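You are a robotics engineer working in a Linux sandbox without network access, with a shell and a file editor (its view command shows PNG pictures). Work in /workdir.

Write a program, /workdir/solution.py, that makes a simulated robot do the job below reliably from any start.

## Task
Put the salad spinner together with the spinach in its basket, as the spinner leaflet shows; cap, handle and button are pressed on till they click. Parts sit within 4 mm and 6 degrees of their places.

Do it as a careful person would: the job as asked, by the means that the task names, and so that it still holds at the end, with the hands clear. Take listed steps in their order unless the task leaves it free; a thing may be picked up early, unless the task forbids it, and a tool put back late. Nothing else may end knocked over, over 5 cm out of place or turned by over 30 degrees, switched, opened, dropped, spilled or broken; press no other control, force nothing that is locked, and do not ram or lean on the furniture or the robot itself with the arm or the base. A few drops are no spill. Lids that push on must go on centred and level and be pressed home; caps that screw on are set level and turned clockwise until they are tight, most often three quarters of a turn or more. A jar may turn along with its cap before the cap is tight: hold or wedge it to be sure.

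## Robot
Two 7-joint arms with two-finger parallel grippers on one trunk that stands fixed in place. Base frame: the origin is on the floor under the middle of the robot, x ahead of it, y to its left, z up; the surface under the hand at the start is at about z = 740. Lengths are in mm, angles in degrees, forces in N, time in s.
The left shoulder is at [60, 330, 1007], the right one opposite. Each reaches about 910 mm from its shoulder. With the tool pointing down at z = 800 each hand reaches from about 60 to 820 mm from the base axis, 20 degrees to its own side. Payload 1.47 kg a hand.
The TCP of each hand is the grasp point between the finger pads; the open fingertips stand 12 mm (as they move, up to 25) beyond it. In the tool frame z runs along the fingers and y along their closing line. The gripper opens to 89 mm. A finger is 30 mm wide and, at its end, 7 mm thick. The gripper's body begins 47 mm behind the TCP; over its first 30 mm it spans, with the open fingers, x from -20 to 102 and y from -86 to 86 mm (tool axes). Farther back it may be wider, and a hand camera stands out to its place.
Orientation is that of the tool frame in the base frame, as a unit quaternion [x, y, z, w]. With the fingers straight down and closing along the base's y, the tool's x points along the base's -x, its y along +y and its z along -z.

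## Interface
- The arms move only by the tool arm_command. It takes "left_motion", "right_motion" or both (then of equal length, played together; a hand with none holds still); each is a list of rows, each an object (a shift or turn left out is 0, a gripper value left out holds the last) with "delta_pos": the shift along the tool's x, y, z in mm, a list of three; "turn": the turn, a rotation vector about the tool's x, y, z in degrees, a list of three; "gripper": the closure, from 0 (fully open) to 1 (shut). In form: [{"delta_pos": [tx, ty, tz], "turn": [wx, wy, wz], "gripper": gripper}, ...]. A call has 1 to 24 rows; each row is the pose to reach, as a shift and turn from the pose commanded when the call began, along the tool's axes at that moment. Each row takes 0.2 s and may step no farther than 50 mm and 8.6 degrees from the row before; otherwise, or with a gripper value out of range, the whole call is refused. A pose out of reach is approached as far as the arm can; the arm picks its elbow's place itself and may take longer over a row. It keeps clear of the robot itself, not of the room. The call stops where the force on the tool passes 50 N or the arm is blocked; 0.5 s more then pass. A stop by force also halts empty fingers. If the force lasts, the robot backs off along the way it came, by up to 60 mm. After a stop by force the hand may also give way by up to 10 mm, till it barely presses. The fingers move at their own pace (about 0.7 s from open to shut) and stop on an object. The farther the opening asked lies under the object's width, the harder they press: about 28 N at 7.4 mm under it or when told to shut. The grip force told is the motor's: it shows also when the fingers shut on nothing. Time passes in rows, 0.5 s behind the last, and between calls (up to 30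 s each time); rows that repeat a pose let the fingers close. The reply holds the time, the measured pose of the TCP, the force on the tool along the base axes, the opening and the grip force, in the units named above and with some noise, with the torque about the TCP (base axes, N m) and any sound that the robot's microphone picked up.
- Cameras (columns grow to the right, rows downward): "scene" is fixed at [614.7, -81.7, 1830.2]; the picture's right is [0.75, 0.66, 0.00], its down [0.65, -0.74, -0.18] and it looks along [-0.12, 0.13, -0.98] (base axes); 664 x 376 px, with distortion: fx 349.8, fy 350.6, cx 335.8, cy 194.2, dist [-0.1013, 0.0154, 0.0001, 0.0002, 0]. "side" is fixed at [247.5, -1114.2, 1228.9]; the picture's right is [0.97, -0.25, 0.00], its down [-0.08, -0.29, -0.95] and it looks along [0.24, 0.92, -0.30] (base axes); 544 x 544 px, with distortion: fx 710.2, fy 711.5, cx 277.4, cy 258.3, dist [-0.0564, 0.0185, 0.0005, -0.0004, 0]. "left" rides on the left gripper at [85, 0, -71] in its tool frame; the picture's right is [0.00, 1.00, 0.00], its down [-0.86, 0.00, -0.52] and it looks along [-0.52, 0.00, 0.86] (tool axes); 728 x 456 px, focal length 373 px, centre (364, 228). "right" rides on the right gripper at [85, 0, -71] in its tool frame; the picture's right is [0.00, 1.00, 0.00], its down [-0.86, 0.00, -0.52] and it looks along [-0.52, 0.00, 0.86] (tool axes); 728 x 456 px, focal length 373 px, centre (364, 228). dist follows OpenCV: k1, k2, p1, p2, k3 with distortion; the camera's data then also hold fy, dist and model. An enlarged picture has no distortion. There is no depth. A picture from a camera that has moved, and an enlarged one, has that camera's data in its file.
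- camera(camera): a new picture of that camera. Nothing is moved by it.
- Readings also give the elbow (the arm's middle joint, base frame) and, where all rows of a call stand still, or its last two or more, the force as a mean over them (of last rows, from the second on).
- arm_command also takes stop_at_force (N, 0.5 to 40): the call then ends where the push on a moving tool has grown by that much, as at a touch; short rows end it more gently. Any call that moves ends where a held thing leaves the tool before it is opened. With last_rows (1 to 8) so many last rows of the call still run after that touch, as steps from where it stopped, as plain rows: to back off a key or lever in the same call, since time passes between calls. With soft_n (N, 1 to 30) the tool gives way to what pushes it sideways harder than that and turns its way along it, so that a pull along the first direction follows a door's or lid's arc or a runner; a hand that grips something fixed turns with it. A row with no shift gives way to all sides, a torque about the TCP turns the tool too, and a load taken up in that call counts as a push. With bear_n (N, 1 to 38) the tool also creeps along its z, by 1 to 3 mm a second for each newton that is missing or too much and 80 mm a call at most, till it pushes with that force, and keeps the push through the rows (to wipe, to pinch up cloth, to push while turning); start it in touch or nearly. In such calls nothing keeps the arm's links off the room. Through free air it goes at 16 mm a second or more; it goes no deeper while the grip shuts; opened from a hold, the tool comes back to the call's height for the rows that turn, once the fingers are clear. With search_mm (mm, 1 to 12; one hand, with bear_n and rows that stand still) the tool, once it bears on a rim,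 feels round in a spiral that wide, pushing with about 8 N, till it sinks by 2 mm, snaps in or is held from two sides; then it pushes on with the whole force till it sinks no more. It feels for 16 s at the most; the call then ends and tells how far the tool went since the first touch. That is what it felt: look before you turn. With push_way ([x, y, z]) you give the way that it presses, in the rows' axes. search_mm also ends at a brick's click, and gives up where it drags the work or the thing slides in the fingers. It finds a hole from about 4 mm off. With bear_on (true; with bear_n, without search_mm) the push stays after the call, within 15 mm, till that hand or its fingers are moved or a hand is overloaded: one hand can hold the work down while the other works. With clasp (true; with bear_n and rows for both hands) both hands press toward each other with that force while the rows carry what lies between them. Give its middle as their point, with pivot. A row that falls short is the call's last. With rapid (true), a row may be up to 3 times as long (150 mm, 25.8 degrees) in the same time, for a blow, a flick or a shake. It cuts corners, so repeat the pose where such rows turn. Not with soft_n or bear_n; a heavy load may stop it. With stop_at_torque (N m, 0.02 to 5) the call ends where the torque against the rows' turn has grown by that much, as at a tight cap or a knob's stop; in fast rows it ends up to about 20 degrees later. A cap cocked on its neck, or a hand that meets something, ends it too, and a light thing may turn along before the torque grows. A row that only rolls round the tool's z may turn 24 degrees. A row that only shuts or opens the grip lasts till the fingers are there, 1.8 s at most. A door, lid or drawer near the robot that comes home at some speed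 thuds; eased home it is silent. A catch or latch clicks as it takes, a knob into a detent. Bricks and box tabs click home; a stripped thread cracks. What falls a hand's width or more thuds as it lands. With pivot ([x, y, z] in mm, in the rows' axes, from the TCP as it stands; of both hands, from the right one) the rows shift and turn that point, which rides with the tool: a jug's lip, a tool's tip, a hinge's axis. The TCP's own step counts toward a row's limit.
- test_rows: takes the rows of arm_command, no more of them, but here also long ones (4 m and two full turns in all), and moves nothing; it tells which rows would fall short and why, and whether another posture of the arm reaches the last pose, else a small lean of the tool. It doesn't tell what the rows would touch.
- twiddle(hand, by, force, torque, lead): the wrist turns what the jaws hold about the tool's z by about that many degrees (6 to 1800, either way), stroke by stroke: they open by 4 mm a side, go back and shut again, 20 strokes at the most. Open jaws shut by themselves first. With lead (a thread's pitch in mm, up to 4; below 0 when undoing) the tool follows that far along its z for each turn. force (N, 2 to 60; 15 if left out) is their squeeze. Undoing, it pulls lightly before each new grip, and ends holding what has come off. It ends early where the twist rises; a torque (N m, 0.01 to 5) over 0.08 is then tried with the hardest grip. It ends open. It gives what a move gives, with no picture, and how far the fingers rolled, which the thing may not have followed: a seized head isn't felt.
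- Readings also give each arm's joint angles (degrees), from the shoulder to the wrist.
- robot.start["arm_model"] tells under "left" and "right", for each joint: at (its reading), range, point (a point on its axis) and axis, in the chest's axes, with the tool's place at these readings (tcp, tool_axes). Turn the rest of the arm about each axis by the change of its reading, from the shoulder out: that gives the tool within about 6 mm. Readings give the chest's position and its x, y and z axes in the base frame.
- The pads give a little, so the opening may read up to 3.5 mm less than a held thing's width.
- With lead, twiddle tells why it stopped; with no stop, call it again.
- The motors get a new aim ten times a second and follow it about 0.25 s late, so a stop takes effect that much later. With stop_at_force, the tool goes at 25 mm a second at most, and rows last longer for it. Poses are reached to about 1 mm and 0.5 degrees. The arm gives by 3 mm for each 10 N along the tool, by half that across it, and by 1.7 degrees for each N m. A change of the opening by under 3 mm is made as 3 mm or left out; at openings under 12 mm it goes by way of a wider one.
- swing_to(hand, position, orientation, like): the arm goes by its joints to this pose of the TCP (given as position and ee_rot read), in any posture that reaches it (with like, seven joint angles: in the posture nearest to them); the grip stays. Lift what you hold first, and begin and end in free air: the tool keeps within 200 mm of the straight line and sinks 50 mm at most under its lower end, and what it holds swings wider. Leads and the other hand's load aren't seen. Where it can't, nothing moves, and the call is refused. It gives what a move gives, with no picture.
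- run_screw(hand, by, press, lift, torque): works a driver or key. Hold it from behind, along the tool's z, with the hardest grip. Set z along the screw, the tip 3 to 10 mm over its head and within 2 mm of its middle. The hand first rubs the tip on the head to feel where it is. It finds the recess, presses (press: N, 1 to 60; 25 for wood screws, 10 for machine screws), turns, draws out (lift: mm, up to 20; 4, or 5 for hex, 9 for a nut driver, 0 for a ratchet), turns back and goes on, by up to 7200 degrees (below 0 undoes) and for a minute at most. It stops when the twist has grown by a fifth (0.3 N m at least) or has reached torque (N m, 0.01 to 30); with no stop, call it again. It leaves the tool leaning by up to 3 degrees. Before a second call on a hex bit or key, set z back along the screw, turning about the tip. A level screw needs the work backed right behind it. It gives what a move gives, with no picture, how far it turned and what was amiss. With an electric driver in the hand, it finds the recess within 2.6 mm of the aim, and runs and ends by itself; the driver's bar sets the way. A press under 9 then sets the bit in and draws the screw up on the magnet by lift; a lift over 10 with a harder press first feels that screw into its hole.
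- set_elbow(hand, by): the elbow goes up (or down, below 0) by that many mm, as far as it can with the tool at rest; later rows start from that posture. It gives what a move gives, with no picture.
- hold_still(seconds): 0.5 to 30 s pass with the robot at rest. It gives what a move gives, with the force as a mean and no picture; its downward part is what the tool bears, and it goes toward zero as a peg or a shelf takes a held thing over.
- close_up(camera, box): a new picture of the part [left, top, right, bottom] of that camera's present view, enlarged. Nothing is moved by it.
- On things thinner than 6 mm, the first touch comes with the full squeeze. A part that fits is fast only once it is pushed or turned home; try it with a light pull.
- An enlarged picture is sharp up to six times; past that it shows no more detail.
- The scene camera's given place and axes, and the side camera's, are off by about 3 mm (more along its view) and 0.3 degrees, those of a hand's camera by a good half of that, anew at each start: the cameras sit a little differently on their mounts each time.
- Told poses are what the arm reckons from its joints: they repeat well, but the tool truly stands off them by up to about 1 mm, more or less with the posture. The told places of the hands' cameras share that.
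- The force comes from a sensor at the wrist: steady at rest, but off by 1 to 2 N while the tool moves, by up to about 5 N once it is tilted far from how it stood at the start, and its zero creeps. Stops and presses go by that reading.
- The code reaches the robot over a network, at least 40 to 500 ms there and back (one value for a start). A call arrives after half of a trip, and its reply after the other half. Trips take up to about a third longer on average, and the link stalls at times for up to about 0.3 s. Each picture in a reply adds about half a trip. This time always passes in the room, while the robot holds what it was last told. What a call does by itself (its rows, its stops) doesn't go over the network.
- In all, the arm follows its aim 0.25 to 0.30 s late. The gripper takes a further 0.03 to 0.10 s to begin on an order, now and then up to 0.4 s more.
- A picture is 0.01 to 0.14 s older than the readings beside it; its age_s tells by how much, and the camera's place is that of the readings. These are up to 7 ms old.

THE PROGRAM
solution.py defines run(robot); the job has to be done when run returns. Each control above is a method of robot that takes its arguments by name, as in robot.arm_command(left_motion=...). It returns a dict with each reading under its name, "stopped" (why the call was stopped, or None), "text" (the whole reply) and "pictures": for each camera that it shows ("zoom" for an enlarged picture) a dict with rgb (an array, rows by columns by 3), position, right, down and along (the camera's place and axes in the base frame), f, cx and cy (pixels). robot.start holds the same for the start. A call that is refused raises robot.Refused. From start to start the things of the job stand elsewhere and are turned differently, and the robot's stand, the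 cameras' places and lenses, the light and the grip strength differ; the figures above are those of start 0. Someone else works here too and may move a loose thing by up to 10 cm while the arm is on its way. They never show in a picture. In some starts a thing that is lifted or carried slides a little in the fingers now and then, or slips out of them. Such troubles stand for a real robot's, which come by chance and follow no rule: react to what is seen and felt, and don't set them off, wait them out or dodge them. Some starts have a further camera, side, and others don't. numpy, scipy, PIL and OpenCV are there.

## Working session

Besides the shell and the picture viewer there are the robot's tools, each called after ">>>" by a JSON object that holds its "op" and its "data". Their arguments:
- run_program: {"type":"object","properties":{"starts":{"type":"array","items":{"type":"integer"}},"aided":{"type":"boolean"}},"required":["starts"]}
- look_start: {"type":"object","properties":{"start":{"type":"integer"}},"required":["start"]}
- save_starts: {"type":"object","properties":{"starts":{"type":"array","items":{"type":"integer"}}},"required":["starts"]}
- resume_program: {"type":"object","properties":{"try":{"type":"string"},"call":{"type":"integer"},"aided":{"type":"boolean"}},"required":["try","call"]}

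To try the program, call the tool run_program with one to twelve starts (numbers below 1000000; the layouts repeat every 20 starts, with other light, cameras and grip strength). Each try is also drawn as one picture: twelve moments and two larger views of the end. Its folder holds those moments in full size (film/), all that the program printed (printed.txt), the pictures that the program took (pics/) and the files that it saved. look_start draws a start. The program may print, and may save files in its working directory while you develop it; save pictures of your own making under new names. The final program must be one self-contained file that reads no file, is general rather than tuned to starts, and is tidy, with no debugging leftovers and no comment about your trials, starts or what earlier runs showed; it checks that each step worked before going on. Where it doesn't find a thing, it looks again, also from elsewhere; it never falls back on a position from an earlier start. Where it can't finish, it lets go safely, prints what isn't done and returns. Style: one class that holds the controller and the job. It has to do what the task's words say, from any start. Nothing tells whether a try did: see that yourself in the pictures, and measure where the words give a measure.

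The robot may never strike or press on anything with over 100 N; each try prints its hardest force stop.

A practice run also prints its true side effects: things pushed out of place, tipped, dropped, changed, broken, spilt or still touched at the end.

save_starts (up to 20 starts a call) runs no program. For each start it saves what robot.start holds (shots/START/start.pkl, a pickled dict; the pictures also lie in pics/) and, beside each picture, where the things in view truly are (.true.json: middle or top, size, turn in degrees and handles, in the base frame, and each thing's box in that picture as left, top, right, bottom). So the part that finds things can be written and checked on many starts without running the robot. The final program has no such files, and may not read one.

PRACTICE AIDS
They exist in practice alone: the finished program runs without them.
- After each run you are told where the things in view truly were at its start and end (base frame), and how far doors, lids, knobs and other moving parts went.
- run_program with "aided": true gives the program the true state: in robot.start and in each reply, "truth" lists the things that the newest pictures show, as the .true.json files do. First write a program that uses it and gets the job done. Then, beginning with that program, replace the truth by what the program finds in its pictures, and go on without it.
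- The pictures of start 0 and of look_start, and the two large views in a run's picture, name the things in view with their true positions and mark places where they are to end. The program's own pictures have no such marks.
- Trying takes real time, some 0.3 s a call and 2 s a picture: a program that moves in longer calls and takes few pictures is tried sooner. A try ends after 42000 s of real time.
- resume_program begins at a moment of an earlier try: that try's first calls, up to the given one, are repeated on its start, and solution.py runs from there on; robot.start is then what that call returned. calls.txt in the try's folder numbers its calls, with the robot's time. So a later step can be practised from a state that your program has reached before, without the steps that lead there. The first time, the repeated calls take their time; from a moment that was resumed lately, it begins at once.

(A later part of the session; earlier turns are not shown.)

>>> {"op": "run_program", "data": {"starts": [307,318,300,302,304,306,309,311,314,316], "aided": false}}

```text
start 307: the program ran to its end; ended at 751 s after 399 calls; force stops 0; side effects: none; picture: runs/040_start307/film.png
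truly, at the start (base frame, mm): spinner bowl middle [407.0, -25.0, 788.0], turned 169.0 degrees; spinner basket middle [502.0, 197.0, 780.0], turned -88.0 degrees; bunch of fresh spinach middle [540.0, 345.0, 764.0], turned -88.0 degrees; bunch of fresh spinach middle [472.0, 323.0, 764.0], turned -28.0 degrees; bunch of fresh spinach middle [357.0, 169.0, 764.0], turned 81.0 degrees; drive disc middle [365.0, 297.0, 765.0], turned -88.0 degrees; spinner lid middle [501.0, -248.0, 760.0], turned -90.0 degrees; small gear middle [541.0, -389.0, 752.0], turned -168.0 degrees; crank wheel middle [338.0, -215.0, 757.0], turned -143.0 degrees; axle cap middle [501.0, -411.0, 751.0], turned 165.0 degrees; crank handle middle [321.0, -267.0, 755.0], turned 101.0 degrees; brake button middle [358.0, -416.0, 759.0], turned 49.0 degrees; grey tray middle [448.0, -290.0, 745.0], turned -90.0 degrees; grey tray middle [435.0, 247.0, 745.0], turned -88.0 degrees
truly, at the end (base frame, mm): spinner bowl middle [407.0, -25.0, 788.0], turned 169.0 degrees; spinner basket middle [407.0, -25.0, 784.0], turned -88.0 degrees; bunch of fresh spinach middle [406.0, -56.0, 771.0], turned -135.0 degrees; bunch of fresh spinach middle [380.0, -11.0, 771.0], turned -73.0 degrees; bunch of fresh spinach middle [432.0, -5.0, 771.0], turned 68.0 degrees; drive disc middle [406.0, -24.0, 835.0], turned -90.0 degrees; spinner lid middle [405.0, -25.0, 846.0], turned -91.0 degrees; small gear middle [406.0, -24.0, 847.0], turned -90.0 degrees; crank wheel middle [405.0, -68.0, 853.0], turned -89.0 degrees; axle cap middle [405.0, -68.0, 861.0], turned -135.0 degrees; crank handle middle [405.0, -88.0, 871.0], turned -97.0 degrees; brake button middle [406.0, 25.0, 855.0], turned 48.0 degrees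; grey tray middle [435.0, 247.0, 745.0], turned -88.0 degrees; grey tray middle [448.0, -290.0, 745.0], turned -90.0 degrees
Trying again: the spinach is no longer where it was.
The salad spinner is together.

start 318: the program ran to its end; ended at 651 s after 392 calls; force stops 0; side effects: none; picture: runs/040_start318/film.png
truly, at the start (base frame, mm): spinner bowl middle [609.0, -67.0, 788.0], turned 6.0 degrees; spinner basket middle [714.0, 148.0, 780.0], turned -90.0 degrees; bunch of fresh spinach middle [822.0, 353.0, 760.0], turned -165.0 degrees; bunch of fresh spinach middle [756.0, 292.0, 764.0], turned -69.0 degrees; bunch of fresh spinach middle [553.0, 110.0, 764.0], turned 30.0 degrees; drive disc middle [580.0, 252.0, 765.0], turned -90.0 degrees; spinner lid middle [701.0, -298.0, 760.0], turned -90.0 degrees; small gear middle [753.0, -440.0, 752.0], turned -90.0 degrees; crank wheel middle [528.0, -243.0, 757.0], turned -112.0 degrees; axle cap middle [639.0, -459.0, 751.0], turned -17.0 degrees; crank handle middle [522.0, -330.0, 755.0], turned 145.0 degrees; brake button middle [701.0, -426.0, 759.0], turned 50.0 degrees; grey tray middle [648.0, 200.0, 745.0], turned -90.0 degrees
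truly, at the end (base frame, mm): spinner bowl middle [609.0, -67.0, 788.0], turned 6.0 degrees; spinner basket middle [609.0, -67.0, 784.0], turned -90.0 degrees; bunch of fresh spinach middle [575.0, -47.0, 771.0], turned 169.0 degrees; bunch of fresh spinach middle [635.0, -46.0, 771.0], turned -98.0 degrees; bunch of fresh spinach middle [611.0, -97.0, 771.0], turned 70.0 degrees; drive disc middle [610.0, -66.0, 835.0], turned -89.0 degrees; spinner lid middle [609.0, -68.0, 846.0], turned -93.0 degrees; small gear middle [609.0, -67.0, 847.0], turned 0.0 degrees; crank wheel middle [607.0, -111.0, 853.0], turned -92.0 degrees; axle cap middle [607.0, -110.0, 861.0], turned 11.0 degrees; crank handle middle [606.0, -132.0, 871.0], turned 95.0 degrees; brake button middle [612.0, -18.0, 855.0], turned 47.0 degrees; grey tray middle [648.0, 200.0, 745.0], turned -90.0 degrees; grey tray middle [648.0, -340.0, 745.0], turned -90.0 degrees
Trying again: the spinach is no longer where it was.
The salad spinner is together.

start 300: the program ran to its end; ended at 640 s after 373 calls; force stops 0; side effects: none; picture: runs/040_start300/film.png
truly, at the start (base frame, mm): spinner bowl middle [584.0, 96.0, 788.0], turned -92.0 degrees; spinner basket middle [614.0, 298.0, 780.0], turned -90.0 degrees; bunch of fresh spinach middle [659.0, 424.0, 764.0], turned 21.0 degrees; bunch of fresh spinach middle [588.0, 425.0, 764.0], turned -30.0 degrees; bunch of fresh spinach middle [449.0, 229.0, 764.0], turned -46.0 degrees; drive disc middle [480.0, 402.0, 765.0], turned -90.0 degrees; spinner lid middle [601.0, -148.0, 760.0], turned -90.0 degrees; small gear middle [545.0, -300.0, 752.0], turned 61.0 degrees; crank wheel middle [459.0, -154.0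, 757.0], turned -159.0 degrees; axle cap middle [655.0, -282.0, 751.0], turned 177.0 degrees; crank handle middle [411.0, -278.0, 755.0], turned -115.0 degrees; brake button middle [459.0, -322.0, 759.0], turned 1.0 degrees; grey tray middle [548.0, -190.0, 745.0], turned -90.0 degrees; grey tray middle [548.0, 350.0, 745.0], turned -90.0 degrees
truly, at the end (base frame, mm): spinner bowl middle [584.0, 96.0, 788.0], turned -91.0 degrees; spinner basket middle [584.0, 96.0, 784.0], turned -90.0 degrees; bunch of fresh spinach middle [584.0, 66.0, 771.0], turned -11.0 degrees; bunch of fresh spinach middle [559.0, 114.0, 771.0], turned -67.0 degrees; bunch of fresh spinach middle [615.0, 108.0, 771.0], turned -47.0 degrees; drive disc middle [584.0, 96.0, 835.0], turned -90.0 degrees; spinner lid middle [584.0, 97.0, 846.0], turned -91.0 degrees; small gear middle [583.0, 97.0, 847.0], turned 90.0 degrees; crank wheel middle [584.0, 54.0, 853.0], turned -90.0 degrees; axle cap middle [584.0, 54.0, 861.0], turned -154.0 degrees; crank handle middle [584.0, 33.0, 871.0], turned -73.0 degrees; brake button middle [585.0, 147.0, 855.0], turned 1.0 degrees; grey tray middle [549.0, -189.0, 745.0], turned -90.0 degrees; grey tray middle [548.0, 350.0, 745.0], turned -90.0 degrees; spinner leaflet middle [843.0, 119.0, 873.0], turned -84.0 degrees
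The salad spinner is together.

start 302: the program ran to its end; ended at 734 s after 412 calls; force stops 0; side effects: none; picture: runs/040_start302/film.png
truly, at the start (base frame, mm): spinner bowl middle [498.0, 76.0, 788.0], turned 101.0 degrees; spinner basket middle [564.0, 298.0, 780.0], turned -90.0 degrees; bunch of fresh spinach middle [680.0, 473.0, 760.0], turned -104.0 degrees; bunch of fresh spinach middle [547.0, 424.0, 764.0], turned 104.0 degrees; bunch of fresh spinach middle [442.0, 260.0, 764.0], turned 158.0 degrees; drive disc middle [430.0, 402.0, 765.0], turned -90.0 degrees; spinner lid middle [551.0, -148.0, 760.0], turned -90.0 degrees; small gear middle [494.0, -296.0, 752.0], turned -99.0 degrees; crank wheel middle [381.0, -141.0, 757.0], turned 79.0 degrees; axle cap middle [542.0, -271.0, 751.0], turned -23.0 degrees; crank handle middle [359.0, -228.0, 755.0], turned 93.0 degrees; brake button middle [417.0, -257.0, 759.0], turned -34.0 degrees; grey tray middle [498.0, -190.0, 745.0], turned -90.0 degrees; grey tray middle [498.0, 350.0, 745.0], turned -90.0 degrees; spinner leaflet middle [782.0, 34.0, 873.0], turned -92.0 degrees
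truly, at the end (base frame, mm): spinner bowl middle [498.0, 76.0, 788.0], turned 101.0 degrees; spinner basket middle [498.0, 76.0, 784.0], turned -93.0 degrees; bunch of fresh spinach middle [469.0, 87.0, 771.0], turned -150.0 degrees; bunch of fresh spinach middle [498.0, 47.0, 771.0], turned 55.0 degrees; bunch of fresh spinach middle [522.0, 97.0, 771.0], turned 145.0 degrees; drive disc middle [499.0, 75.0, 835.0], turned -91.0 degrees; spinner lid middle [498.0, 74.0, 846.0], turned -93.0 degrees; small gear middle [499.0, 75.0, 847.0], turned -91.0 degrees; crank wheel middle [495.0, 32.0, 853.0], turned -95.0 degrees; axle cap middle [495.0, 32.0, 861.0], turned 6.0 degrees; crank handle middle [493.0, 11.0, 871.0], turned -73.0 degrees; brake button middle [501.0, 124.0, 855.0], turned -34.0 degrees; grey tray middle [498.0, -183.0, 745.0], turned -87.0 degrees; grey tray middle [498.0, 350.0, 745.0], turned -90.0 degrees; spinner leaflet middle [782.0, 34.0, 873.0], turned -92.0 degrees
Trying again: the tray's rim is caught with the handle.
Trying again: the handle has slipped out of the fingers.
The salad spinner is together.

start 304: the program ran to its end; ended at 671 s after 406 calls; force stops 0; side effects: none; picture: runs/040_start304/film.png
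truly, at the start (base frame, mm): spinner bowl middle [642.0, -23.0, 788.0], turned -89.0 degrees; spinner basket middle [695.0, 193.0, 780.0], turned -93.0 degrees; bunch of fresh spinach middle [745.0, 337.0, 764.0], turned -93.0 degrees; bunch of fresh spinach middle [676.0, 321.0, 764.0], turned -33.0 degrees; bunch of fresh spinach middle [579.0, 181.0, 764.0], turned 79.0 degrees; drive disc middle [567.0, 304.0, 765.0], turned -93.0 degrees; spinner lid middle [701.0, -248.0, 760.0], turned -90.0 degrees; small gear middle [654.0, -413.0, 752.0], turned 164.0 degrees; crank wheel middle [533.0, -196.0, 757.0], turned -132.0 degrees; axle cap middle [628.0, -367.0, 751.0], turned -75.0 degrees; crank handle middle [537.0, -271.0, 755.0], turned 84.0 degrees; brake button middle [578.0, -403.0, 759.0], turned 87.0 degrees; grey tray middle [648.0, -290.0, 745.0], turned -90.0 degrees; grey tray middle [632.0, 248.0, 745.0], turned -93.0 degrees
truly, at the end (base frame, mm): spinner bowl middle [642.0, -22.0, 788.0], turned -89.0 degrees; spinner basket middle [641.0, -22.0, 784.0], turned -93.0 degrees; bunch of fresh spinach middle [640.0, -56.0, 771.0], turned -137.0 degrees; bunch of fresh spinach middle [673.0, -4.0, 771.0], turned 21.0 degrees; bunch of fresh spinach middle [617.0, 0.0, 771.0], turned 63.0 degrees; drive disc middle [643.0, -22.0, 835.0], turned -91.0 degrees; spinner lid middle [641.0, -22.0, 846.0], turned -92.0 degrees; small gear middle [643.0, -22.0, 847.0], turned 179.0 degrees; crank wheel middle [640.0, -64.0, 853.0], turned -91.0 degrees; axle cap middle [640.0, -64.0, 861.0], turned -46.0 degrees; crank handle middle [640.0, -85.0, 871.0], turned 128.0 degrees; brake button middle [643.0, 28.0, 855.0], turned 86.0 degrees; grey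 tray middle [648.0, -290.0, 745.0], turned -90.0 degrees; grey tray middle [632.0, 248.0, 745.0], turned -93.0 degrees; spinner leaflet middle [951.0, 52.0, 873.0], turned -86.0 degrees
Trying again: the spinach has slipped out of the fingers.
Trying again: the fingers cannot get down to the spinach.
Trying again: the wheel does not go onto its seat.
The salad spinner is together.

start 306: the program ran to its end; ended at 668 s after 401 calls; force stops 0; side effects: none; picture: runs/040_start306/film.png
truly, at the start (base frame, mm): spinner bowl middle [494.0, -16.0, 788.0], turned -108.0 degrees; spinner basket middle [614.0, 198.0, 780.0], turned -90.0 degrees; bunch of fresh spinach middle [656.0, 345.0, 764.0], turned -90.0 degrees; bunch of fresh spinach middle [588.0, 325.0, 764.0], turned -30.0 degrees; bunch of fresh spinach middle [442.0, 137.0, 764.0], turned -141.0 degrees; drive disc middle [480.0, 302.0, 765.0], turned -90.0 degrees; spinner lid middle [601.0, -248.0, 760.0], turned -90.0 degrees; small gear middle [545.0, -418.0, 752.0], turned 115.0 degrees; crank wheel middle [466.0, -207.0, 757.0], turned -169.0 degrees; axle cap middle [489.0, -330.0, 751.0], turned -12.0 degrees; crank handle middle [434.0, -328.0, 755.0], turned -163.0 degrees; brake button middle [488.0, -378.0, 759.0], turned 105.0 degrees; grey tray middle [548.0, 250.0, 745.0], turned -90.0 degrees; spinner leaflet middle [817.0, 67.0, 873.0], turned -91.0 degrees; grey tray middle [548.0, -290.0, 745.0], turned -90.0 degrees
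truly, at the end (base frame, mm): spinner bowl middle [494.0, -16.0, 788.0], turned -109.0 degrees; spinner basket middle [494.0, -15.0, 784.0], turned -91.0 degrees; bunch of fresh spinach middle [472.0, 7.0, 771.0], turned -135.0 degrees; bunch of fresh spinach middle [491.0, -47.0, 771.0], turned -76.0 degrees; bunch of fresh spinach middle [523.0, -4.0, 771.0], turned -143.0 degrees; drive disc middle [494.0, -16.0, 835.0], turned -91.0 degrees; spinner lid middle [493.0, -17.0, 846.0], turned -91.0 degrees; small gear middle [494.0, -16.0, 847.0], turned 180.0 degrees; crank wheel middle [492.0, -60.0, 853.0], turned -91.0 degrees; axle cap middle [492.0, -60.0, 861.0], turned 16.0 degrees; crank handle middle [491.0, -80.0, 871.0], turned -82.0 degrees; brake button middle [495.0, 33.0, 855.0], turned 104.0 degrees; grey tray middle [548.0, 250.0, 745.0], turned -90.0 degrees; grey tray middle [548.0, -290.0, 745.0], turned -90.0 degrees; spinner leaflet middle [817.0, 67.0, 873.0], turned -91.0 degrees
Trying again: the spinach is no longer where it was.
Trying again: the handle must first be set down in a better pose.
The salad spinner is together.

start 309: the program ran to its end; ended at 612 s after 373 calls; force stops 0; side effects: none; picture: runs/040_start309/film.png
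truly, at the start (base frame, mm): spinner bowl middle [611.0, 84.0, 788.0], turned -95.0 degrees; spinner basket middle [714.0, 298.0, 780.0], turned -90.0 degrees; bunch of fresh spinach middle [759.0, 461.0, 764.0], turned 106.0 degrees; bunch of fresh spinach middle [688.0, 425.0, 764.0], turned -30.0 degrees; bunch of fresh spinach middle [597.0, 256.0, 764.0], turned 143.0 degrees; drive disc middle [580.0, 402.0, 765.0], turned -90.0 degrees; spinner lid middle [678.0, -142.0, 760.0], turned -88.0 degrees; small gear middle [751.0, -292.0, 752.0], turned -6.0 degrees; crank wheel middle [524.0, -110.0, 757.0], turned -48.0 degrees; axle cap middle [636.0, -289.0, 751.0], turned 121.0 degrees; crank handle middle [518.0, -200.0, 755.0], turned -53.0 degrees; brake button middle [571.0, -288.0, 759.0], turned -88.0 degrees; grey tray middle [648.0, 350.0, 745.0], turned -90.0 degrees
truly, at the end (base frame, mm): spinner bowl middle [611.0, 84.0, 788.0], turned -95.0 degrees; spinner basket middle [612.0, 84.0, 784.0], turned -91.0 degrees; bunch of fresh spinach middle [581.0, 103.0, 771.0], turned 75.0 degrees; bunch of fresh spinach middle [611.0, 52.0, 771.0], turned -60.0 degrees; bunch of fresh spinach middle [637.0, 102.0, 771.0], turned 129.0 degrees; drive disc middle [611.0, 84.0, 835.0], turned -90.0 degrees; spinner lid middle [611.0, 82.0, 846.0], turned -94.0 degrees; small gear middle [611.0, 84.0, 847.0], turned 90.0 degrees; crank wheel middle [608.0, 40.0, 853.0], turned -95.0 degrees; axle cap middle [608.0, 40.0, 861.0], turned 148.0 degrees; crank handle middle [607.0, 19.0, 871.0], turned -101.0 degrees; brake button middle [614.0, 132.0, 855.0], turned -31.0 degrees; grey tray middle [627.0, -186.0, 745.0], turned -88.0 degrees; grey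 tray middle [648.0, 350.0, 745.0], turned -90.0 degrees
The salad spinner is together.

start 311: the program ran to its end; ended at 610 s after 380 calls; force stops 0; side effects: none; picture: runs/040_start311/film.png
truly, at the start (base frame, mm): spinner bowl middle [602.0, -12.0, 788.0], turned -88.0 degrees; spinner basket middle [702.0, 202.0, 780.0], turned -88.0 degrees; bunch of fresh spinach middle [740.0, 350.0, 764.0], turned -88.0 degrees; bunch of fresh spinach middle [673.0, 328.0, 764.0], turned -28.0 degrees; bunch of fresh spinach middle [543.0, 160.0, 764.0], turned 32.0 degrees; drive disc middle [566.0, 302.0, 765.0], turned -88.0 degrees; spinner lid middle [674.0, -231.0, 760.0], turned -89.0 degrees; small gear middle [620.0, -365.0, 752.0], turned -70.0 degrees; crank wheel middle [528.0, -240.0, 757.0], turned -10.0 degrees; axle cap middle [735.0, -363.0, 751.0], turned -28.0 degrees; crank handle middle [525.0, -309.0, 755.0], turned -103.0 degrees; brake button middle [681.0, -394.0, 759.0], turned 24.0 degrees
truly, at the end (base frame, mm): spinner bowl middle [602.0, -12.0, 788.0], turned -88.0 degrees; spinner basket middle [602.0, -12.0, 784.0], turned -88.0 degrees; bunch of fresh spinach middle [630.0, 7.0, 771.0], turned -114.0 degrees; bunch of fresh spinach middle [575.0, 3.0, 771.0], turned -58.0 degrees; bunch of fresh spinach middle [601.0, -44.0, 771.0], turned 15.0 degrees; drive disc middle [602.0, -13.0, 835.0], turned -89.0 degrees; spinner lid middle [601.0, -13.0, 846.0], turned -90.0 degrees; small gear middle [601.0, -13.0, 847.0], turned 1.0 degrees; crank wheel middle [602.0, -56.0, 853.0], turned -90.0 degrees; axle cap middle [601.0, -55.0, 861.0], turned 2.0 degrees; crank handle middle [602.0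, -77.0, 871.0], turned -85.0 degrees; brake button middle [601.0, 37.0, 855.0], turned 23.0 degrees; grey tray middle [622.0, -274.0, 745.0], turned -89.0 degrees; grey tray middle [635.0, 252.0, 745.0], turned -88.0 degrees
The salad spinner is together.

start 314: the program ran to its end; ended at 573 s after 370 calls; force stops 0; side effects: none; picture: runs/040_start314/film.png
truly, at the start (base frame, mm): spinner bowl middle [590.0, 38.0, 788.0], turned -1.0 degrees; spinner basket middle [714.0, 248.0, 780.0], turned -90.0 degrees; bunch of fresh spinach middle [702.0, 414.0, 764.0], turned 86.0 degrees; bunch of fresh spinach middle [830.0, 439.0, 760.0], turned 82.0 degrees; bunch of fresh spinach middle [560.0, 185.0, 764.0], turned -56.0 degrees; drive disc middle [580.0, 352.0, 765.0], turned -90.0 degrees; spinner lid middle [701.0, -198.0, 760.0], turned -90.0 degrees; small gear middle [729.0, -352.0, 752.0], turned 41.0 degrees; crank wheel middle [548.0, -160.0, 757.0], turned -50.0 degrees; axle cap middle [683.0, -366.0, 751.0], turned -21.0 degrees; crank handle middle [520.0, -326.0, 755.0], turned 127.0 degrees; brake button middle [574.0, -315.0, 759.0], turned 160.0 degrees; grey tray middle [648.0, -240.0, 745.0], turned -90.0 degrees
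truly, at the end (base frame, mm): spinner bowl middle [590.0, 38.0, 788.0], turned -1.0 degrees; spinner basket middle [590.0, 38.0, 784.0], turned -91.0 degrees; bunch of fresh spinach middle [617.0, 51.0, 771.0], turned 54.0 degrees; bunch of fresh spinach middle [564.0, 67.0, 771.0], turned 38.0 degrees; bunch of fresh spinach middle [589.0, 3.0, 771.0], turned -72.0 degrees; drive disc middle [591.0, 37.0, 835.0], turned -90.0 degrees; spinner lid middle [589.0, 37.0, 846.0], turned -90.0 degrees; small gear middle [591.0, 37.0, 847.0], turned 90.0 degrees; crank wheel middle [589.0, -6.0, 853.0], turned -89.0 degrees; axle cap middle [589.0, -5.0, 861.0], turned -6.0 degrees; crank handle middle [589.0, -26.0, 871.0], turned 129.0 degrees; brake button middle [590.0, 87.0, 855.0], turned 160.0 degrees; grey tray middle [649.0, -239.0, 745.0], turned -90.0 degrees; grey tray middle [648.0, 300.0, 745.0], turned -90.0 degrees; spinner leaflet middle [943.0, 135.0, 873.0], turned -86.0 degrees
The salad spinner is together.

start 316: the program ran to its end; ended at 704 s after 384 calls; force stops 0; side effects: none; picture: runs/040_start316/film.png
truly, at the start (base frame, mm): spinner bowl middle [461.0, 37.0, 788.0], turned 8.0 degrees; spinner basket middle [505.0, 251.0, 780.0], turned -89.0 degrees; bunch of fresh spinach middle [488.0, 378.0, 764.0], turned 2.0 degrees; bunch of fresh spinach middle [621.0, 413.0, 760.0], turned -136.0 degrees; bunch of fresh spinach middle [379.0, 215.0, 764.0], turned 13.0 degrees; drive disc middle [369.0, 352.0, 765.0], turned -89.0 degrees; spinner lid middle [501.0, -198.0, 760.0], turned -90.0 degrees; small gear middle [472.0, -334.0, 752.0], turned -102.0 degrees; crank wheel middle [359.0, -151.0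, 757.0], turned 139.0 degrees; axle cap middle [373.0, -329.0, 751.0], turned 175.0 degrees; crank handle middle [383.0, -233.0, 755.0], turned 59.0 degrees; brake button middle [429.0, -361.0, 759.0], turned -116.0 degrees; grey tray middle [448.0, -240.0, 745.0], turned -90.0 degrees; grey tray middle [438.0, 301.0, 745.0], turned -89.0 degrees; spinner leaflet middle [746.0, 50.0, 873.0], turned -93.0 degrees
truly, at the end (base frame, mm): spinner bowl middle [461.0, 37.0, 788.0], turned 8.0 degrees; spinner basket middle [461.0, 37.0, 784.0], turned -89.0 degrees; bunch of fresh spinach middle [461.0, 5.0, 771.0], turned -45.0 degrees; bunch of fresh spinach middle [431.0, 45.0, 771.0], turned -180.0 degrees; bunch of fresh spinach middle [486.0, 59.0, 771.0], turned 13.0 degrees; drive disc middle [460.0, 37.0, 835.0], turned -91.0 degrees; spinner lid middle [460.0, 37.0, 846.0], turned -95.0 degrees; small gear middle [460.0, 36.0, 847.0], turned -91.0 degrees; crank wheel middle [456.0, -5.0, 853.0], turned -94.0 degrees; axle cap middle [456.0, -5.0, 861.0], turned -144.0 degrees; crank handle middle [454.0, -25.0, 871.0], turned 124.0 degrees; brake button middle [464.0, 87.0, 855.0], turned -121.0 degrees; grey tray middle [448.0, -240.0, 745.0], turned -90.0 degrees; grey tray middle [438.0, 301.0, 745.0], turned -89.0 degrees; spinner leaflet middle [746.0, 50.0, 873.0], turned -93.0 degrees
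Trying again: the spinach is no longer where it was.
The salad spinner is together.
```

View /workdir/runs/040_start302/film.png

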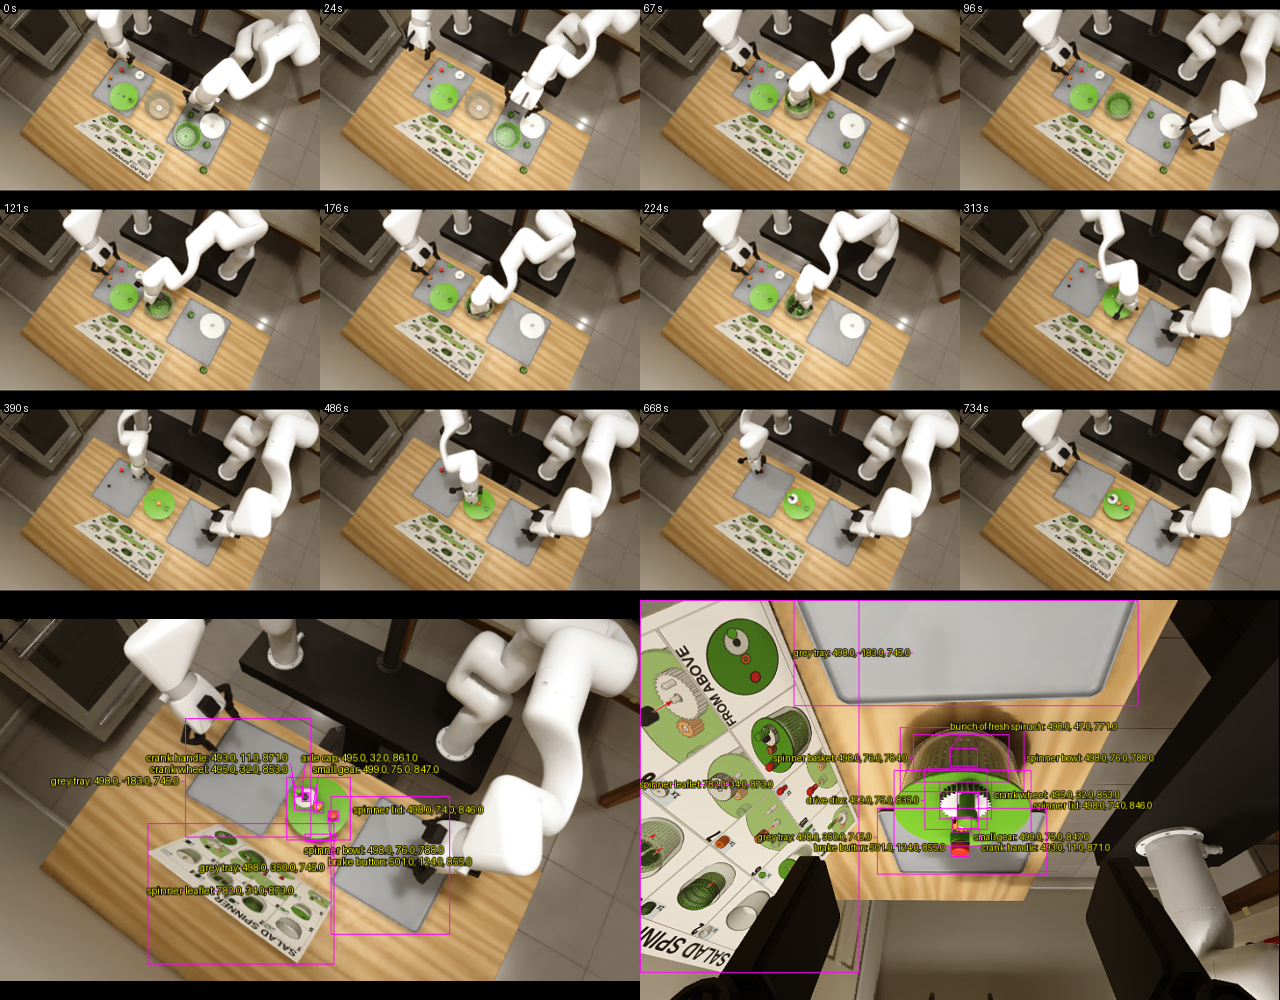

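```bash
cd /workdir; ls runs/040_start302; cat runs/040_start302/printed.txt; tail -3 runs/040_start302/calls.txt | cut -c1-200
```

```text
calls.txt
film
film.png
pics
printed.txt
solution.py
Trying again: the tray's rim is caught with the handle.
Trying again: the handle has slipped out of the fingers.
The salad spinner is together.
410 729.3 s arm_command
411 732.0 s arm_command
412 733.6 s arm_command
```

>>> {"op": "run_program", "data": {"starts": [401,403,405,408,410,412,413,415,417,419], "aided": false}}

```text
start 401: the program ran to its end; ended at 657 s after 379 calls; force stops 0; side effects: none; picture: runs/041_start401/film.png
truly, at the start (base frame, mm): spinner bowl middle [579.0, 27.0, 788.0], turned -76.0 degrees; spinner basket middle [649.0, 251.0, 780.0], turned -89.0 degrees; bunch of fresh spinach middle [687.0, 399.0, 764.0], turned -89.0 degrees; bunch of fresh spinach middle [620.0, 378.0, 764.0], turned -29.0 degrees; bunch of fresh spinach middle [527.0, 207.0, 764.0], turned -111.0 degrees; drive disc middle [512.0, 352.0, 765.0], turned -89.0 degrees; spinner lid middle [651.0, -198.0, 760.0], turned -90.0 degrees; small gear middle [693.0, -368.0, 752.0], turned -113.0 degrees; crank wheel middle [498.0, -132.0, 757.0], turned -132.0 degrees; axle cap middle [523.0, -267.0, 751.0], turned 145.0 degrees; crank handle middle [463.0, -258.0, 755.0], turned -117.0 degrees; brake button middle [573.0, -340.0, 759.0], turned -94.0 degrees; grey tray middle [598.0, -240.0, 745.0], turned -90.0 degrees; grey tray middle [582.0, 302.0, 745.0], turned -89.0 degrees
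truly, at the end (base frame, mm): spinner bowl middle [579.0, 27.0, 788.0], turned -76.0 degrees; spinner basket middle [579.0, 26.0, 784.0], turned -89.0 degrees; bunch of fresh spinach middle [550.0, 37.0, 771.0], turned -120.0 degrees; bunch of fresh spinach middle [603.0, 50.0, 771.0], turned -60.0 degrees; bunch of fresh spinach middle [581.0, -6.0, 771.0], turned -128.0 degrees; drive disc middle [580.0, 25.0, 835.0], turned -90.0 degrees; spinner lid middle [579.0, 25.0, 846.0], turned -91.0 degrees; small gear middle [580.0, 25.0, 847.0], turned -89.0 degrees; crank wheel middle [579.0, -17.0, 853.0], turned -88.0 degrees; axle cap middle [578.0, -17.0, 861.0], turned 175.0 degrees; crank handle middle [579.0, -38.0, 871.0], turned -70.0 degrees; brake button middle [579.0, 75.0, 855.0], turned -94.0 degrees; grey tray middle [582.0, 302.0, 745.0], turned -89.0 degrees; grey tray middle [598.0, -240.0, 745.0], turned -90.0 degrees; spinner leaflet middle [902.0, -8.0, 873.0], turned -80.0 degrees
Trying again: the spinach is no longer where it was.
The salad spinner is together.

start 403: the program ran to its end; ended at 737 s after 397 calls; force stops 0; side effects: none; picture: runs/041_start403/film.png
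truly, at the start (base frame, mm): spinner bowl middle [620.0, 25.0, 788.0], turned -95.0 degrees; spinner basket middle [652.0, 256.0, 780.0], turned -85.0 degrees; bunch of fresh spinach middle [681.0, 406.0, 764.0], turned -85.0 degrees; bunch of fresh spinach middle [615.0, 380.0, 764.0], turned -25.0 degrees; bunch of fresh spinach middle [528.0, 209.0, 764.0], turned 118.0 degrees; drive disc middle [509.0, 348.0, 765.0], turned -85.0 degrees; spinner lid middle [651.0, -198.0, 760.0], turned -90.0 degrees; small gear middle [587.0, -338.0, 752.0], turned -128.0 degrees; crank wheel middle [491.0, -133.0, 757.0], turned -120.0 degrees; axle cap middle [633.0, -340.0, 751.0], turned -90.0 degrees; crank handle middle [532.0, -249.0, 755.0], turned -153.0 degrees; brake button middle [681.0, -348.0, 759.0], turned 99.0 degrees; grey tray middle [581.0, 302.0, 745.0], turned -85.0 degrees
truly, at the end (base frame, mm): spinner bowl middle [620.0, 25.0, 788.0], turned -95.0 degrees; spinner basket middle [619.0, 26.0, 784.0], turned -86.0 degrees; bunch of fresh spinach middle [594.0, 40.0, 771.0], turned -104.0 degrees; bunch of fresh spinach middle [646.0, 42.0, 771.0], turned -55.0 degrees; bunch of fresh spinach middle [619.0, -14.0, 771.0], turned 105.0 degrees; drive disc middle [620.0, 27.0, 835.0], turned -90.0 degrees; spinner lid middle [619.0, 26.0, 846.0], turned -100.0 degrees; small gear middle [621.0, 27.0, 847.0], turned -90.0 degrees; crank wheel middle [613.0, -16.0, 853.0], turned -100.0 degrees; axle cap middle [612.0, -16.0, 861.0], turned -27.0 degrees; crank handle middle [609.0, -36.0, 871.0], turned 147.0 degrees; brake button middle [628.0, 75.0, 855.0], turned 133.0 degrees; grey tray middle [598.0, -240.0, 745.0], turned -90.0 degrees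; grey tray middle [581.0, 302.0, 745.0], turned -85.0 degrees; spinner leaflet middle [878.0, 135.0, 873.0], turned -86.0 degrees
Trying again: the spinach has slipped out of the fingers.
Trying again: the lid has slipped out of the fingers.
The salad spinner is together.

start 405: the program ran to its end; ended at 671 s after 378 calls; force stops 0; side effects: none; picture: runs/041_start405/film.png
truly, at the start (base frame, mm): spinner bowl middle [643.0, 36.0, 788.0], turned -94.0 degrees; spinner basket middle [708.0, 248.0, 780.0], turned -91.0 degrees; bunch of fresh spinach middle [776.0, 363.0, 764.0], turned -133.0 degrees; bunch of fresh spinach middle [684.0, 375.0, 764.0], turned -31.0 degrees; bunch of fresh spinach middle [526.0, 204.0, 764.0], turned -87.0 degrees; drive disc middle [576.0, 354.0, 765.0], turned -91.0 degrees; spinner lid middle [701.0, -198.0, 760.0], turned -90.0 degrees; small gear middle [706.0, -322.0, 752.0], turned -80.0 degrees; crank wheel middle [528.0, -136.0, 757.0], turned 105.0 degrees; axle cap middle [576.0, -307.0, 751.0], turned -47.0 degrees; crank handle middle [536.0, -295.0, 755.0], turned 78.0 degrees; brake button middle [626.0, -317.0, 759.0], turned 115.0 degrees; grey tray middle [643.0, 301.0, 745.0], turned -91.0 degrees; grey tray middle [648.0, -240.0, 745.0], turned -90.0 degrees
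truly, at the end (base frame, mm): spinner bowl middle [643.0, 36.0, 788.0], turned -94.0 degrees; spinner basket middle [642.0, 37.0, 784.0], turned -91.0 degrees; bunch of fresh spinach middle [609.0, 46.0, 771.0], turned -144.0 degrees; bunch of fresh spinach middle [665.0, 59.0, 771.0], turned -60.0 degrees; bunch of fresh spinach middle [642.0, 5.0, 771.0], turned -101.0 degrees; drive disc middle [643.0, 37.0, 835.0], turned -90.0 degrees; spinner lid middle [642.0, 36.0, 846.0], turned -94.0 degrees; small gear middle [643.0, 37.0, 847.0], turned -89.0 degrees; crank wheel middle [640.0, -7.0, 853.0], turned -93.0 degrees; axle cap middle [640.0, -6.0, 861.0], turned 38.0 degrees; crank handle middle [639.0, -27.0, 871.0], turned 151.0 degrees; brake button middle [646.0, 86.0, 855.0], turned 143.0 degrees; grey tray middle [648.0, -240.0, 745.0], turned -90.0 degrees; grey tray middle [643.0, 301.0, 745.0], turned -91.0 degrees; spinner leaflet middle [949.0, -26.0, 873.0], turned -89.0 degrees
The salad spinner is together.

start 408: the program ran to its end; ended at 679 s after 403 calls; force stops 0; side effects: none; picture: runs/041_start408/film.png
truly, at the start (base frame, mm): spinner bowl middle [565.0, 113.0, 788.0], turned -89.0 degrees; spinner basket middle [614.0, 348.0, 780.0], turned -90.0 degrees; bunch of fresh spinach middle [674.0, 520.0, 764.0], turned -17.0 degrees; bunch of fresh spinach middle [588.0, 475.0, 764.0], turned -30.0 degrees; bunch of fresh spinach middle [468.0, 330.0, 764.0], turned -77.0 degrees; drive disc middle [480.0, 452.0, 765.0], turned -90.0 degrees; spinner lid middle [597.0, -103.0, 760.0], turned -89.0 degrees; small gear middle [635.0, -220.0, 752.0], turned -57.0 degrees; crank wheel middle [451.0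, -37.0, 757.0], turned 68.0 degrees; axle cap middle [547.0, -261.0, 751.0], turned -24.0 degrees; crank handle middle [464.0, -139.0, 755.0], turned 133.0 degrees; brake button middle [451.0, -276.0, 759.0], turned 58.0 degrees; grey tray middle [544.0, -146.0, 745.0], turned -89.0 degrees; grey tray middle [548.0, 400.0, 745.0], turned -90.0 degrees
truly, at the end (base frame, mm): spinner bowl middle [564.0, 113.0, 788.0], turned -89.0 degrees; spinner basket middle [564.0, 113.0, 784.0], turned -90.0 degrees; bunch of fresh spinach middle [543.0, 135.0, 771.0], turned -60.0 degrees; bunch of fresh spinach middle [562.0, 78.0, 771.0], turned -74.0 degrees; bunch of fresh spinach middle [594.0, 123.0, 771.0], turned -90.0 degrees; drive disc middle [563.0, 113.0, 835.0], turned -90.0 degrees; spinner lid middle [563.0, 112.0, 846.0], turned -89.0 degrees; small gear middle [563.0, 114.0, 847.0], turned 0.0 degrees; crank wheel middle [564.0, 70.0, 853.0], turned -88.0 degrees; axle cap middle [564.0, 70.0, 861.0], turned 7.0 degrees; crank handle middle [565.0, 49.0, 871.0], turned 161.0 degrees; brake button middle [562.0, 162.0, 855.0], turned 44.0 degrees; grey tray middle [548.0, 400.0, 745.0], turned -90.0 degrees; grey tray middle [544.0, -146.0, 745.0], turned -89.0 degrees; spinner leaflet middle [818.0, 94.0, 873.0], turned -91.0 degrees
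Trying again: the gear has slipped out of the fingers.
The salad spinner is together.

start 410: the program ran to its end; ended at 655 s after 374 calls; force stops 0; side effects: none; picture: runs/041_start410/film.png
truly, at the start (base frame, mm): spinner bowl middle [571.0, -12.0, 788.0], turned -82.0 degrees; spinner basket middle [608.0, 198.0, 780.0], turned -90.0 degrees; bunch of fresh spinach middle [650.0, 373.0, 764.0], turned 127.0 degrees; bunch of fresh spinach middle [582.0, 325.0, 764.0], turned -30.0 degrees; bunch of fresh spinach middle [474.0, 170.0, 764.0], turned -142.0 degrees; drive disc middle [474.0, 301.0, 765.0], turned -90.0 degrees; spinner lid middle [601.0, -248.0, 760.0], turned -90.0 degrees; small gear middle [534.0, -393.0, 752.0], turned -147.0 degrees; crank wheel middle [448.0, -210.0, 757.0], turned -50.0 degrees; axle cap middle [583.0, -390.0, 751.0], turned -90.0 degrees; crank handle middle [434.0, -358.0, 755.0], turned 0.0 degrees; brake button middle [664.0, -422.0, 759.0], turned 132.0 degrees; grey tray middle [542.0, 249.0, 745.0], turned -90.0 degrees; grey tray middle [548.0, -290.0, 745.0], turned -90.0 degrees; spinner leaflet middle [841.0, 30.0, 873.0], turned -93.0 degrees
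truly, at the end (base frame, mm): spinner bowl middle [571.0, -12.0, 788.0], turned -82.0 degrees; spinner basket middle [571.0, -13.0, 784.0], turned -90.0 degrees; bunch of fresh spinach middle [542.0, -1.0, 771.0], turned 81.0 degrees; bunch of fresh spinach middle [597.0, 7.0, 771.0], turned -60.0 degrees; bunch of fresh spinach middle [570.0, -43.0, 771.0], turned -159.0 degrees; drive disc middle [571.0, -14.0, 835.0], turned -89.0 degrees; spinner lid middle [570.0, -13.0, 846.0], turned -90.0 degrees; small gear middle [571.0, -13.0, 847.0], turned -88.0 degrees; crank wheel middle [571.0, -55.0, 853.0], turned -90.0 degrees; axle cap middle [570.0, -56.0, 861.0], turned -75.0 degrees; crank handle middle [571.0, -76.0, 871.0], turned -69.0 degrees; brake button middle [571.0, 37.0, 855.0], turned 132.0 degrees; grey tray middle [549.0, -290.0, 745.0], turned -90.0 degrees; grey tray middle [542.0, 249.0, 745.0], turned -90.0 degrees; spinner leaflet middle [841.0, 30.0, 873.0], turned -93.0 degrees
The salad spinner is together.

start 412: the program ran to its end; ended at 642 s after 379 calls; force stops 0; side effects: none; picture: runs/041_start412/film.png
truly, at the start (base frame, mm): spinner bowl middle [451.0, 32.0, 788.0], turned -76.0 degrees; spinner basket middle [514.0, 248.0, 780.0], turned -90.0 degrees; bunch of fresh spinach middle [628.0, 394.0, 760.0], turned -143.0 degrees; bunch of fresh spinach middle [520.0, 418.0, 764.0], turned -155.0 degrees; bunch of fresh spinach middle [353.0, 210.0, 764.0], turned 30.0 degrees; drive disc middle [380.0, 352.0, 765.0], turned -90.0 degrees; spinner lid middle [501.0, -198.0, 760.0], turned -90.0 degrees; small gear middle [545.0, -345.0, 752.0], turned 158.0 degrees; crank wheel middle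 [343.0, -196.0, 757.0], turned -76.0 degrees; axle cap middle [356.0, -300.0, 751.0], turned 14.0 degrees; crank handle middle [324.0, -269.0, 755.0], turned 44.0 degrees; brake button middle [413.0, -372.0, 759.0], turned 144.0 degrees; grey tray middle [448.0, -240.0, 745.0], turned -90.0 degrees; spinner leaflet middle [741.0, -27.0, 873.0], turned -90.0 degrees; grey tray middle [448.0, 300.0, 745.0], turned -90.0 degrees
truly, at the end (base frame, mm): spinner bowl middle [451.0, 32.0, 788.0], turned -76.0 degrees; spinner basket middle [450.0, 32.0, 784.0], turned -90.0 degrees; bunch of fresh spinach middle [422.0, 45.0, 771.0], turned 172.0 degrees; bunch of fresh spinach middle [478.0, 51.0, 771.0], turned 162.0 degrees; bunch of fresh spinach middle [452.0, -1.0, 771.0], turned 19.0 degrees; drive disc middle [450.0, 33.0, 835.0], turned -90.0 degrees; spinner lid middle [450.0, 31.0, 846.0], turned -95.0 degrees; small gear middle [450.0, 32.0, 847.0], turned -177.0 degrees; crank wheel middle [447.0, -12.0, 853.0], turned -94.0 degrees; axle cap middle [446.0, -11.0, 861.0], turned -21.0 degrees; crank handle middle [446.0, -32.0, 871.0], turned 49.0 degrees; brake button middle [454.0, 81.0, 855.0], turned 140.0 degrees; grey tray middle [448.0, 300.0, 745.0], turned -90.0 degrees; grey tray middle [448.0, -240.0, 745.0], turned -90.0 degrees; spinner leaflet middle [741.0, -27.0, 873.0], turned -90.0 degrees
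The salad spinner is together.

start 413: the program ran to its end; ended at 642 s after 388 calls; force stops 0; side effects: none; picture: runs/041_start413/film.png
truly, at the start (base frame, mm): spinner bowl middle [632.0, 31.0, 788.0], turned 168.0 degrees; spinner basket middle [648.0, 253.0, 780.0], turned -88.0 degrees; bunch of fresh spinach middle [695.0, 365.0, 764.0], turned 98.0 degrees; bunch of fresh spinach middle [618.0, 379.0, 764.0], turned -28.0 degrees; bunch of fresh spinach middle [488.0, 210.0, 764.0], turned 32.0 degrees; drive disc middle [511.0, 353.0, 765.0], turned -88.0 degrees; spinner lid middle [651.0, -198.0, 760.0], turned -90.0 degrees; small gear middle [703.0, -340.0, 752.0], turned -90.0 degrees; crank wheel middle [498.0, -160.0, 757.0], turned -50.0 degrees; axle cap middle [658.0, -319.0, 751.0], turned -128.0 degrees; crank handle middle [532.0, -249.0, 755.0], turned -161.0 degrees; brake button middle [591.0, -319.0, 759.0], turned 108.0 degrees; grey tray middle [598.0, -240.0, 745.0], turned -90.0 degrees; grey tray middle [580.0, 303.0, 745.0], turned -88.0 degrees
truly, at the end (base frame, mm): spinner bowl middle [632.0, 30.0, 788.0], turned 168.0 degrees; spinner basket middle [631.0, 29.0, 784.0], turned -89.0 degrees; bunch of fresh spinach middle [603.0, 44.0, 771.0], turned 68.0 degrees; bunch of fresh spinach middle [658.0, 45.0, 771.0], turned -59.0 degrees; bunch of fresh spinach middle [630.0, -2.0, 771.0], turned 14.0 degrees; drive disc middle [632.0, 28.0, 835.0], turned -91.0 degrees; spinner lid middle [630.0, 29.0, 846.0], turned -91.0 degrees; small gear middle [631.0, 29.0, 847.0], turned -91.0 degrees; crank wheel middle [629.0, -14.0, 853.0], turned -91.0 degrees; axle cap middle [629.0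, -13.0, 861.0], turned -99.0 degrees; crank handle middle [629.0, -34.0, 871.0], turned -82.0 degrees; brake button middle [631.0, 79.0, 855.0], turned 107.0 degrees; grey tray middle [598.0, -240.0, 745.0], turned -90.0 degrees; grey tray middle [580.0, 303.0, 745.0], turned -88.0 degrees; spinner leaflet middle [886.0, -26.0, 873.0], turned -84.0 degrees
Trying again: the handle must first be set down in a better pose.
The salad spinner is together.

start 415: the program ran to its end; ended at 693 s after 387 calls; force stops 0; side effects: none; picture: runs/041_start415/film.png
truly, at the start (base frame, mm): spinner bowl middle [458.0, 15.0, 788.0], turned -172.0 degrees; spinner basket middle [551.0, 225.0, 780.0], turned -91.0 degrees; bunch of fresh spinach middle [621.0, 360.0, 764.0], turned 58.0 degrees; bunch of fresh spinach middle [527.0, 353.0, 764.0], turned -31.0 degrees; bunch of fresh spinach middle [415.0, 216.0, 764.0], turned -164.0 degrees; drive disc middle [419.0, 331.0, 765.0], turned -91.0 degrees; spinner lid middle [551.0, -198.0, 760.0], turned -90.0 degrees; small gear middle [603.0, -340.0, 752.0], turned -90.0 degrees; crank wheel middle [398.0, -160.0, 757.0], turned -50.0 degrees; axle cap middle [412.0, -336.0, 751.0], turned 95.0 degrees; crank handle middle [367.0, -299.0, 755.0], turned -8.0 degrees; brake button middle [491.0, -354.0, 759.0], turned -48.0 degrees; grey tray middle [498.0, -240.0, 745.0], turned -90.0 degrees; grey tray middle [486.0, 278.0, 745.0], turned -91.0 degrees
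truly, at the end (base frame, mm): spinner bowl middle [458.0, 15.0, 788.0], turned -172.0 degrees; spinner basket middle [459.0, 16.0, 784.0], turned -90.0 degrees; bunch of fresh spinach middle [487.0, 33.0, 771.0], turned 15.0 degrees; bunch of fresh spinach middle [459.0, -15.0, 771.0], turned -74.0 degrees; bunch of fresh spinach middle [429.0, 33.0, 771.0], turned -180.0 degrees; drive disc middle [459.0, 15.0, 835.0], turned -90.0 degrees; spinner lid middle [458.0, 14.0, 846.0], turned -92.0 degrees; small gear middle [459.0, 15.0, 847.0], turned -90.0 degrees; crank wheel middle [456.0, -29.0, 853.0], turned -92.0 degrees; axle cap middle [456.0, -29.0, 861.0], turned 152.0 degrees; crank handle middle [455.0, -50.0, 871.0], turned -52.0 degrees; brake button middle [460.0, 64.0, 855.0], turned -50.0 degrees; grey tray middle [486.0, 278.0, 745.0], turned -91.0 degrees; grey tray middle [498.0, -240.0, 745.0], turned -90.0 degrees; spinner leaflet middle [794.0, -32.0, 873.0], turned -86.0 degrees
Trying again: the gear is no longer where it was.
The salad spinner is together.

start 417: the program ran to its end; ended at 593 s after 381 calls; force stops 0; side effects: none; picture: runs/041_start417/film.png
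truly, at the start (base frame, mm): spinner bowl middle [429.0, 80.0, 788.0], turned -75.0 degrees; spinner basket middle [564.0, 298.0, 780.0], turned -90.0 degrees; bunch of fresh spinach middle [675.0, 489.0, 760.0], turned -160.0 degrees; bunch of fresh spinach middle [577.0, 474.0, 764.0], turned -142.0 degrees; bunch of fresh spinach middle [403.0, 260.0, 764.0], turned 30.0 degrees; drive disc middle [430.0, 402.0, 765.0], turned -90.0 degrees; spinner lid middle [535.0, -153.0, 760.0], turned -91.0 degrees; small gear middle [584.0, -295.0, 752.0], turned -91.0 degrees; crank wheel middle [383.0, -112.0, 757.0], turned -51.0 degrees; axle cap middle [529.0, -273.0, 751.0], turned -122.0 degrees; crank handle middle [345.0, -187.0, 755.0], turned 66.0 degrees; brake button middle [458.0, -273.0, 759.0], turned -116.0 degrees; grey tray middle [481.0, -194.0, 745.0], turned -91.0 degrees; grey tray middle [498.0, 350.0, 745.0], turned -90.0 degrees
truly, at the end (base frame, mm): spinner bowl middle [429.0, 80.0, 788.0], turned -75.0 degrees; spinner basket middle [429.0, 81.0, 784.0], turned -89.0 degrees; bunch of fresh spinach middle [454.0, 101.0, 771.0], turned 153.0 degrees; bunch of fresh spinach middle [428.0, 49.0, 771.0], turned 161.0 degrees; bunch of fresh spinach middle [402.0, 95.0, 771.0], turned 0.0 degrees; drive disc middle [429.0, 81.0, 835.0], turned -90.0 degrees; spinner lid middle [429.0, 81.0, 846.0], turned -93.0 degrees; small gear middle [429.0, 81.0, 847.0], turned -90.0 degrees; crank wheel middle [427.0, 38.0, 853.0], turned -93.0 degrees; axle cap middle [427.0, 38.0, 861.0], turned -80.0 degrees; crank handle middle [426.0, 18.0, 871.0], turned 123.0 degrees; brake button middle [431.0, 131.0, 855.0], turned -119.0 degrees; grey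 tray middle [481.0, -194.0, 745.0], turned -91.0 degrees; grey tray middle [498.0, 350.0, 745.0], turned -90.0 degrees
The salad spinner is together.

start 419: the program ran to its end; ended at 568 s after 374 calls; force stops 0; side effects: none; picture: runs/041_start419/film.png
truly, at the start (base frame, mm): spinner bowl middle [427.0, 81.0, 788.0], turned -79.0 degrees; spinner basket middle [564.0, 298.0, 780.0], turned -90.0 degrees; bunch of fresh spinach middle [610.0, 417.0, 764.0], turned -105.0 degrees; bunch of fresh spinach middle [538.0, 425.0, 764.0], turned -30.0 degrees; bunch of fresh spinach middle [451.0, 253.0, 764.0], turned -104.0 degrees; drive disc middle [430.0, 402.0, 765.0], turned -90.0 degrees; spinner lid middle [551.0, -148.0, 760.0], turned -90.0 degrees; small gear middle [607.0, -277.0, 752.0], turned 7.0 degrees; crank wheel middle [403.0, -139.0, 757.0], turned 136.0 degrees; axle cap middle [477.0, -279.0, 751.0], turned -1.0 degrees; crank handle middle [365.0, -261.0, 755.0], turned -179.0 degrees; brake button middle [554.0, -280.0, 759.0], turned 18.0 degrees; grey tray middle [498.0, -190.0, 745.0], turned -90.0 degrees; grey tray middle [498.0, 350.0, 745.0], turned -90.0 degrees
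truly, at the end (base frame, mm): spinner bowl middle [427.0, 82.0, 788.0], turned -79.0 degrees; spinner basket middle [427.0, 82.0, 784.0], turned -84.0 degrees; bunch of fresh spinach middle [428.0, 52.0, 771.0], turned -150.0 degrees; bunch of fresh spinach middle [452.0, 103.0, 771.0], turned -75.0 degrees; bunch of fresh spinach middle [402.0, 98.0, 771.0], turned -135.0 degrees; drive disc middle [428.0, 81.0, 835.0], turned -90.0 degrees; spinner lid middle [427.0, 80.0, 846.0], turned -91.0 degrees; small gear middle [428.0, 82.0, 847.0], turned -1.0 degrees; crank wheel middle [426.0, 38.0, 853.0], turned -92.0 degrees; axle cap middle [426.0, 38.0, 861.0], turned 43.0 degrees; crank handle middle [425.0, 17.0, 871.0], turned 110.0 degrees; brake button middle [428.0, 130.0, 855.0], turned 31.0 degrees; grey tray middle [498.0, 350.0, 745.0], turned -90.0 degrees; grey tray middle [498.0, -190.0, 745.0], turned -90.0 degrees
Trying again: the spinach is no longer where it was.
The salad spinner is together.
```

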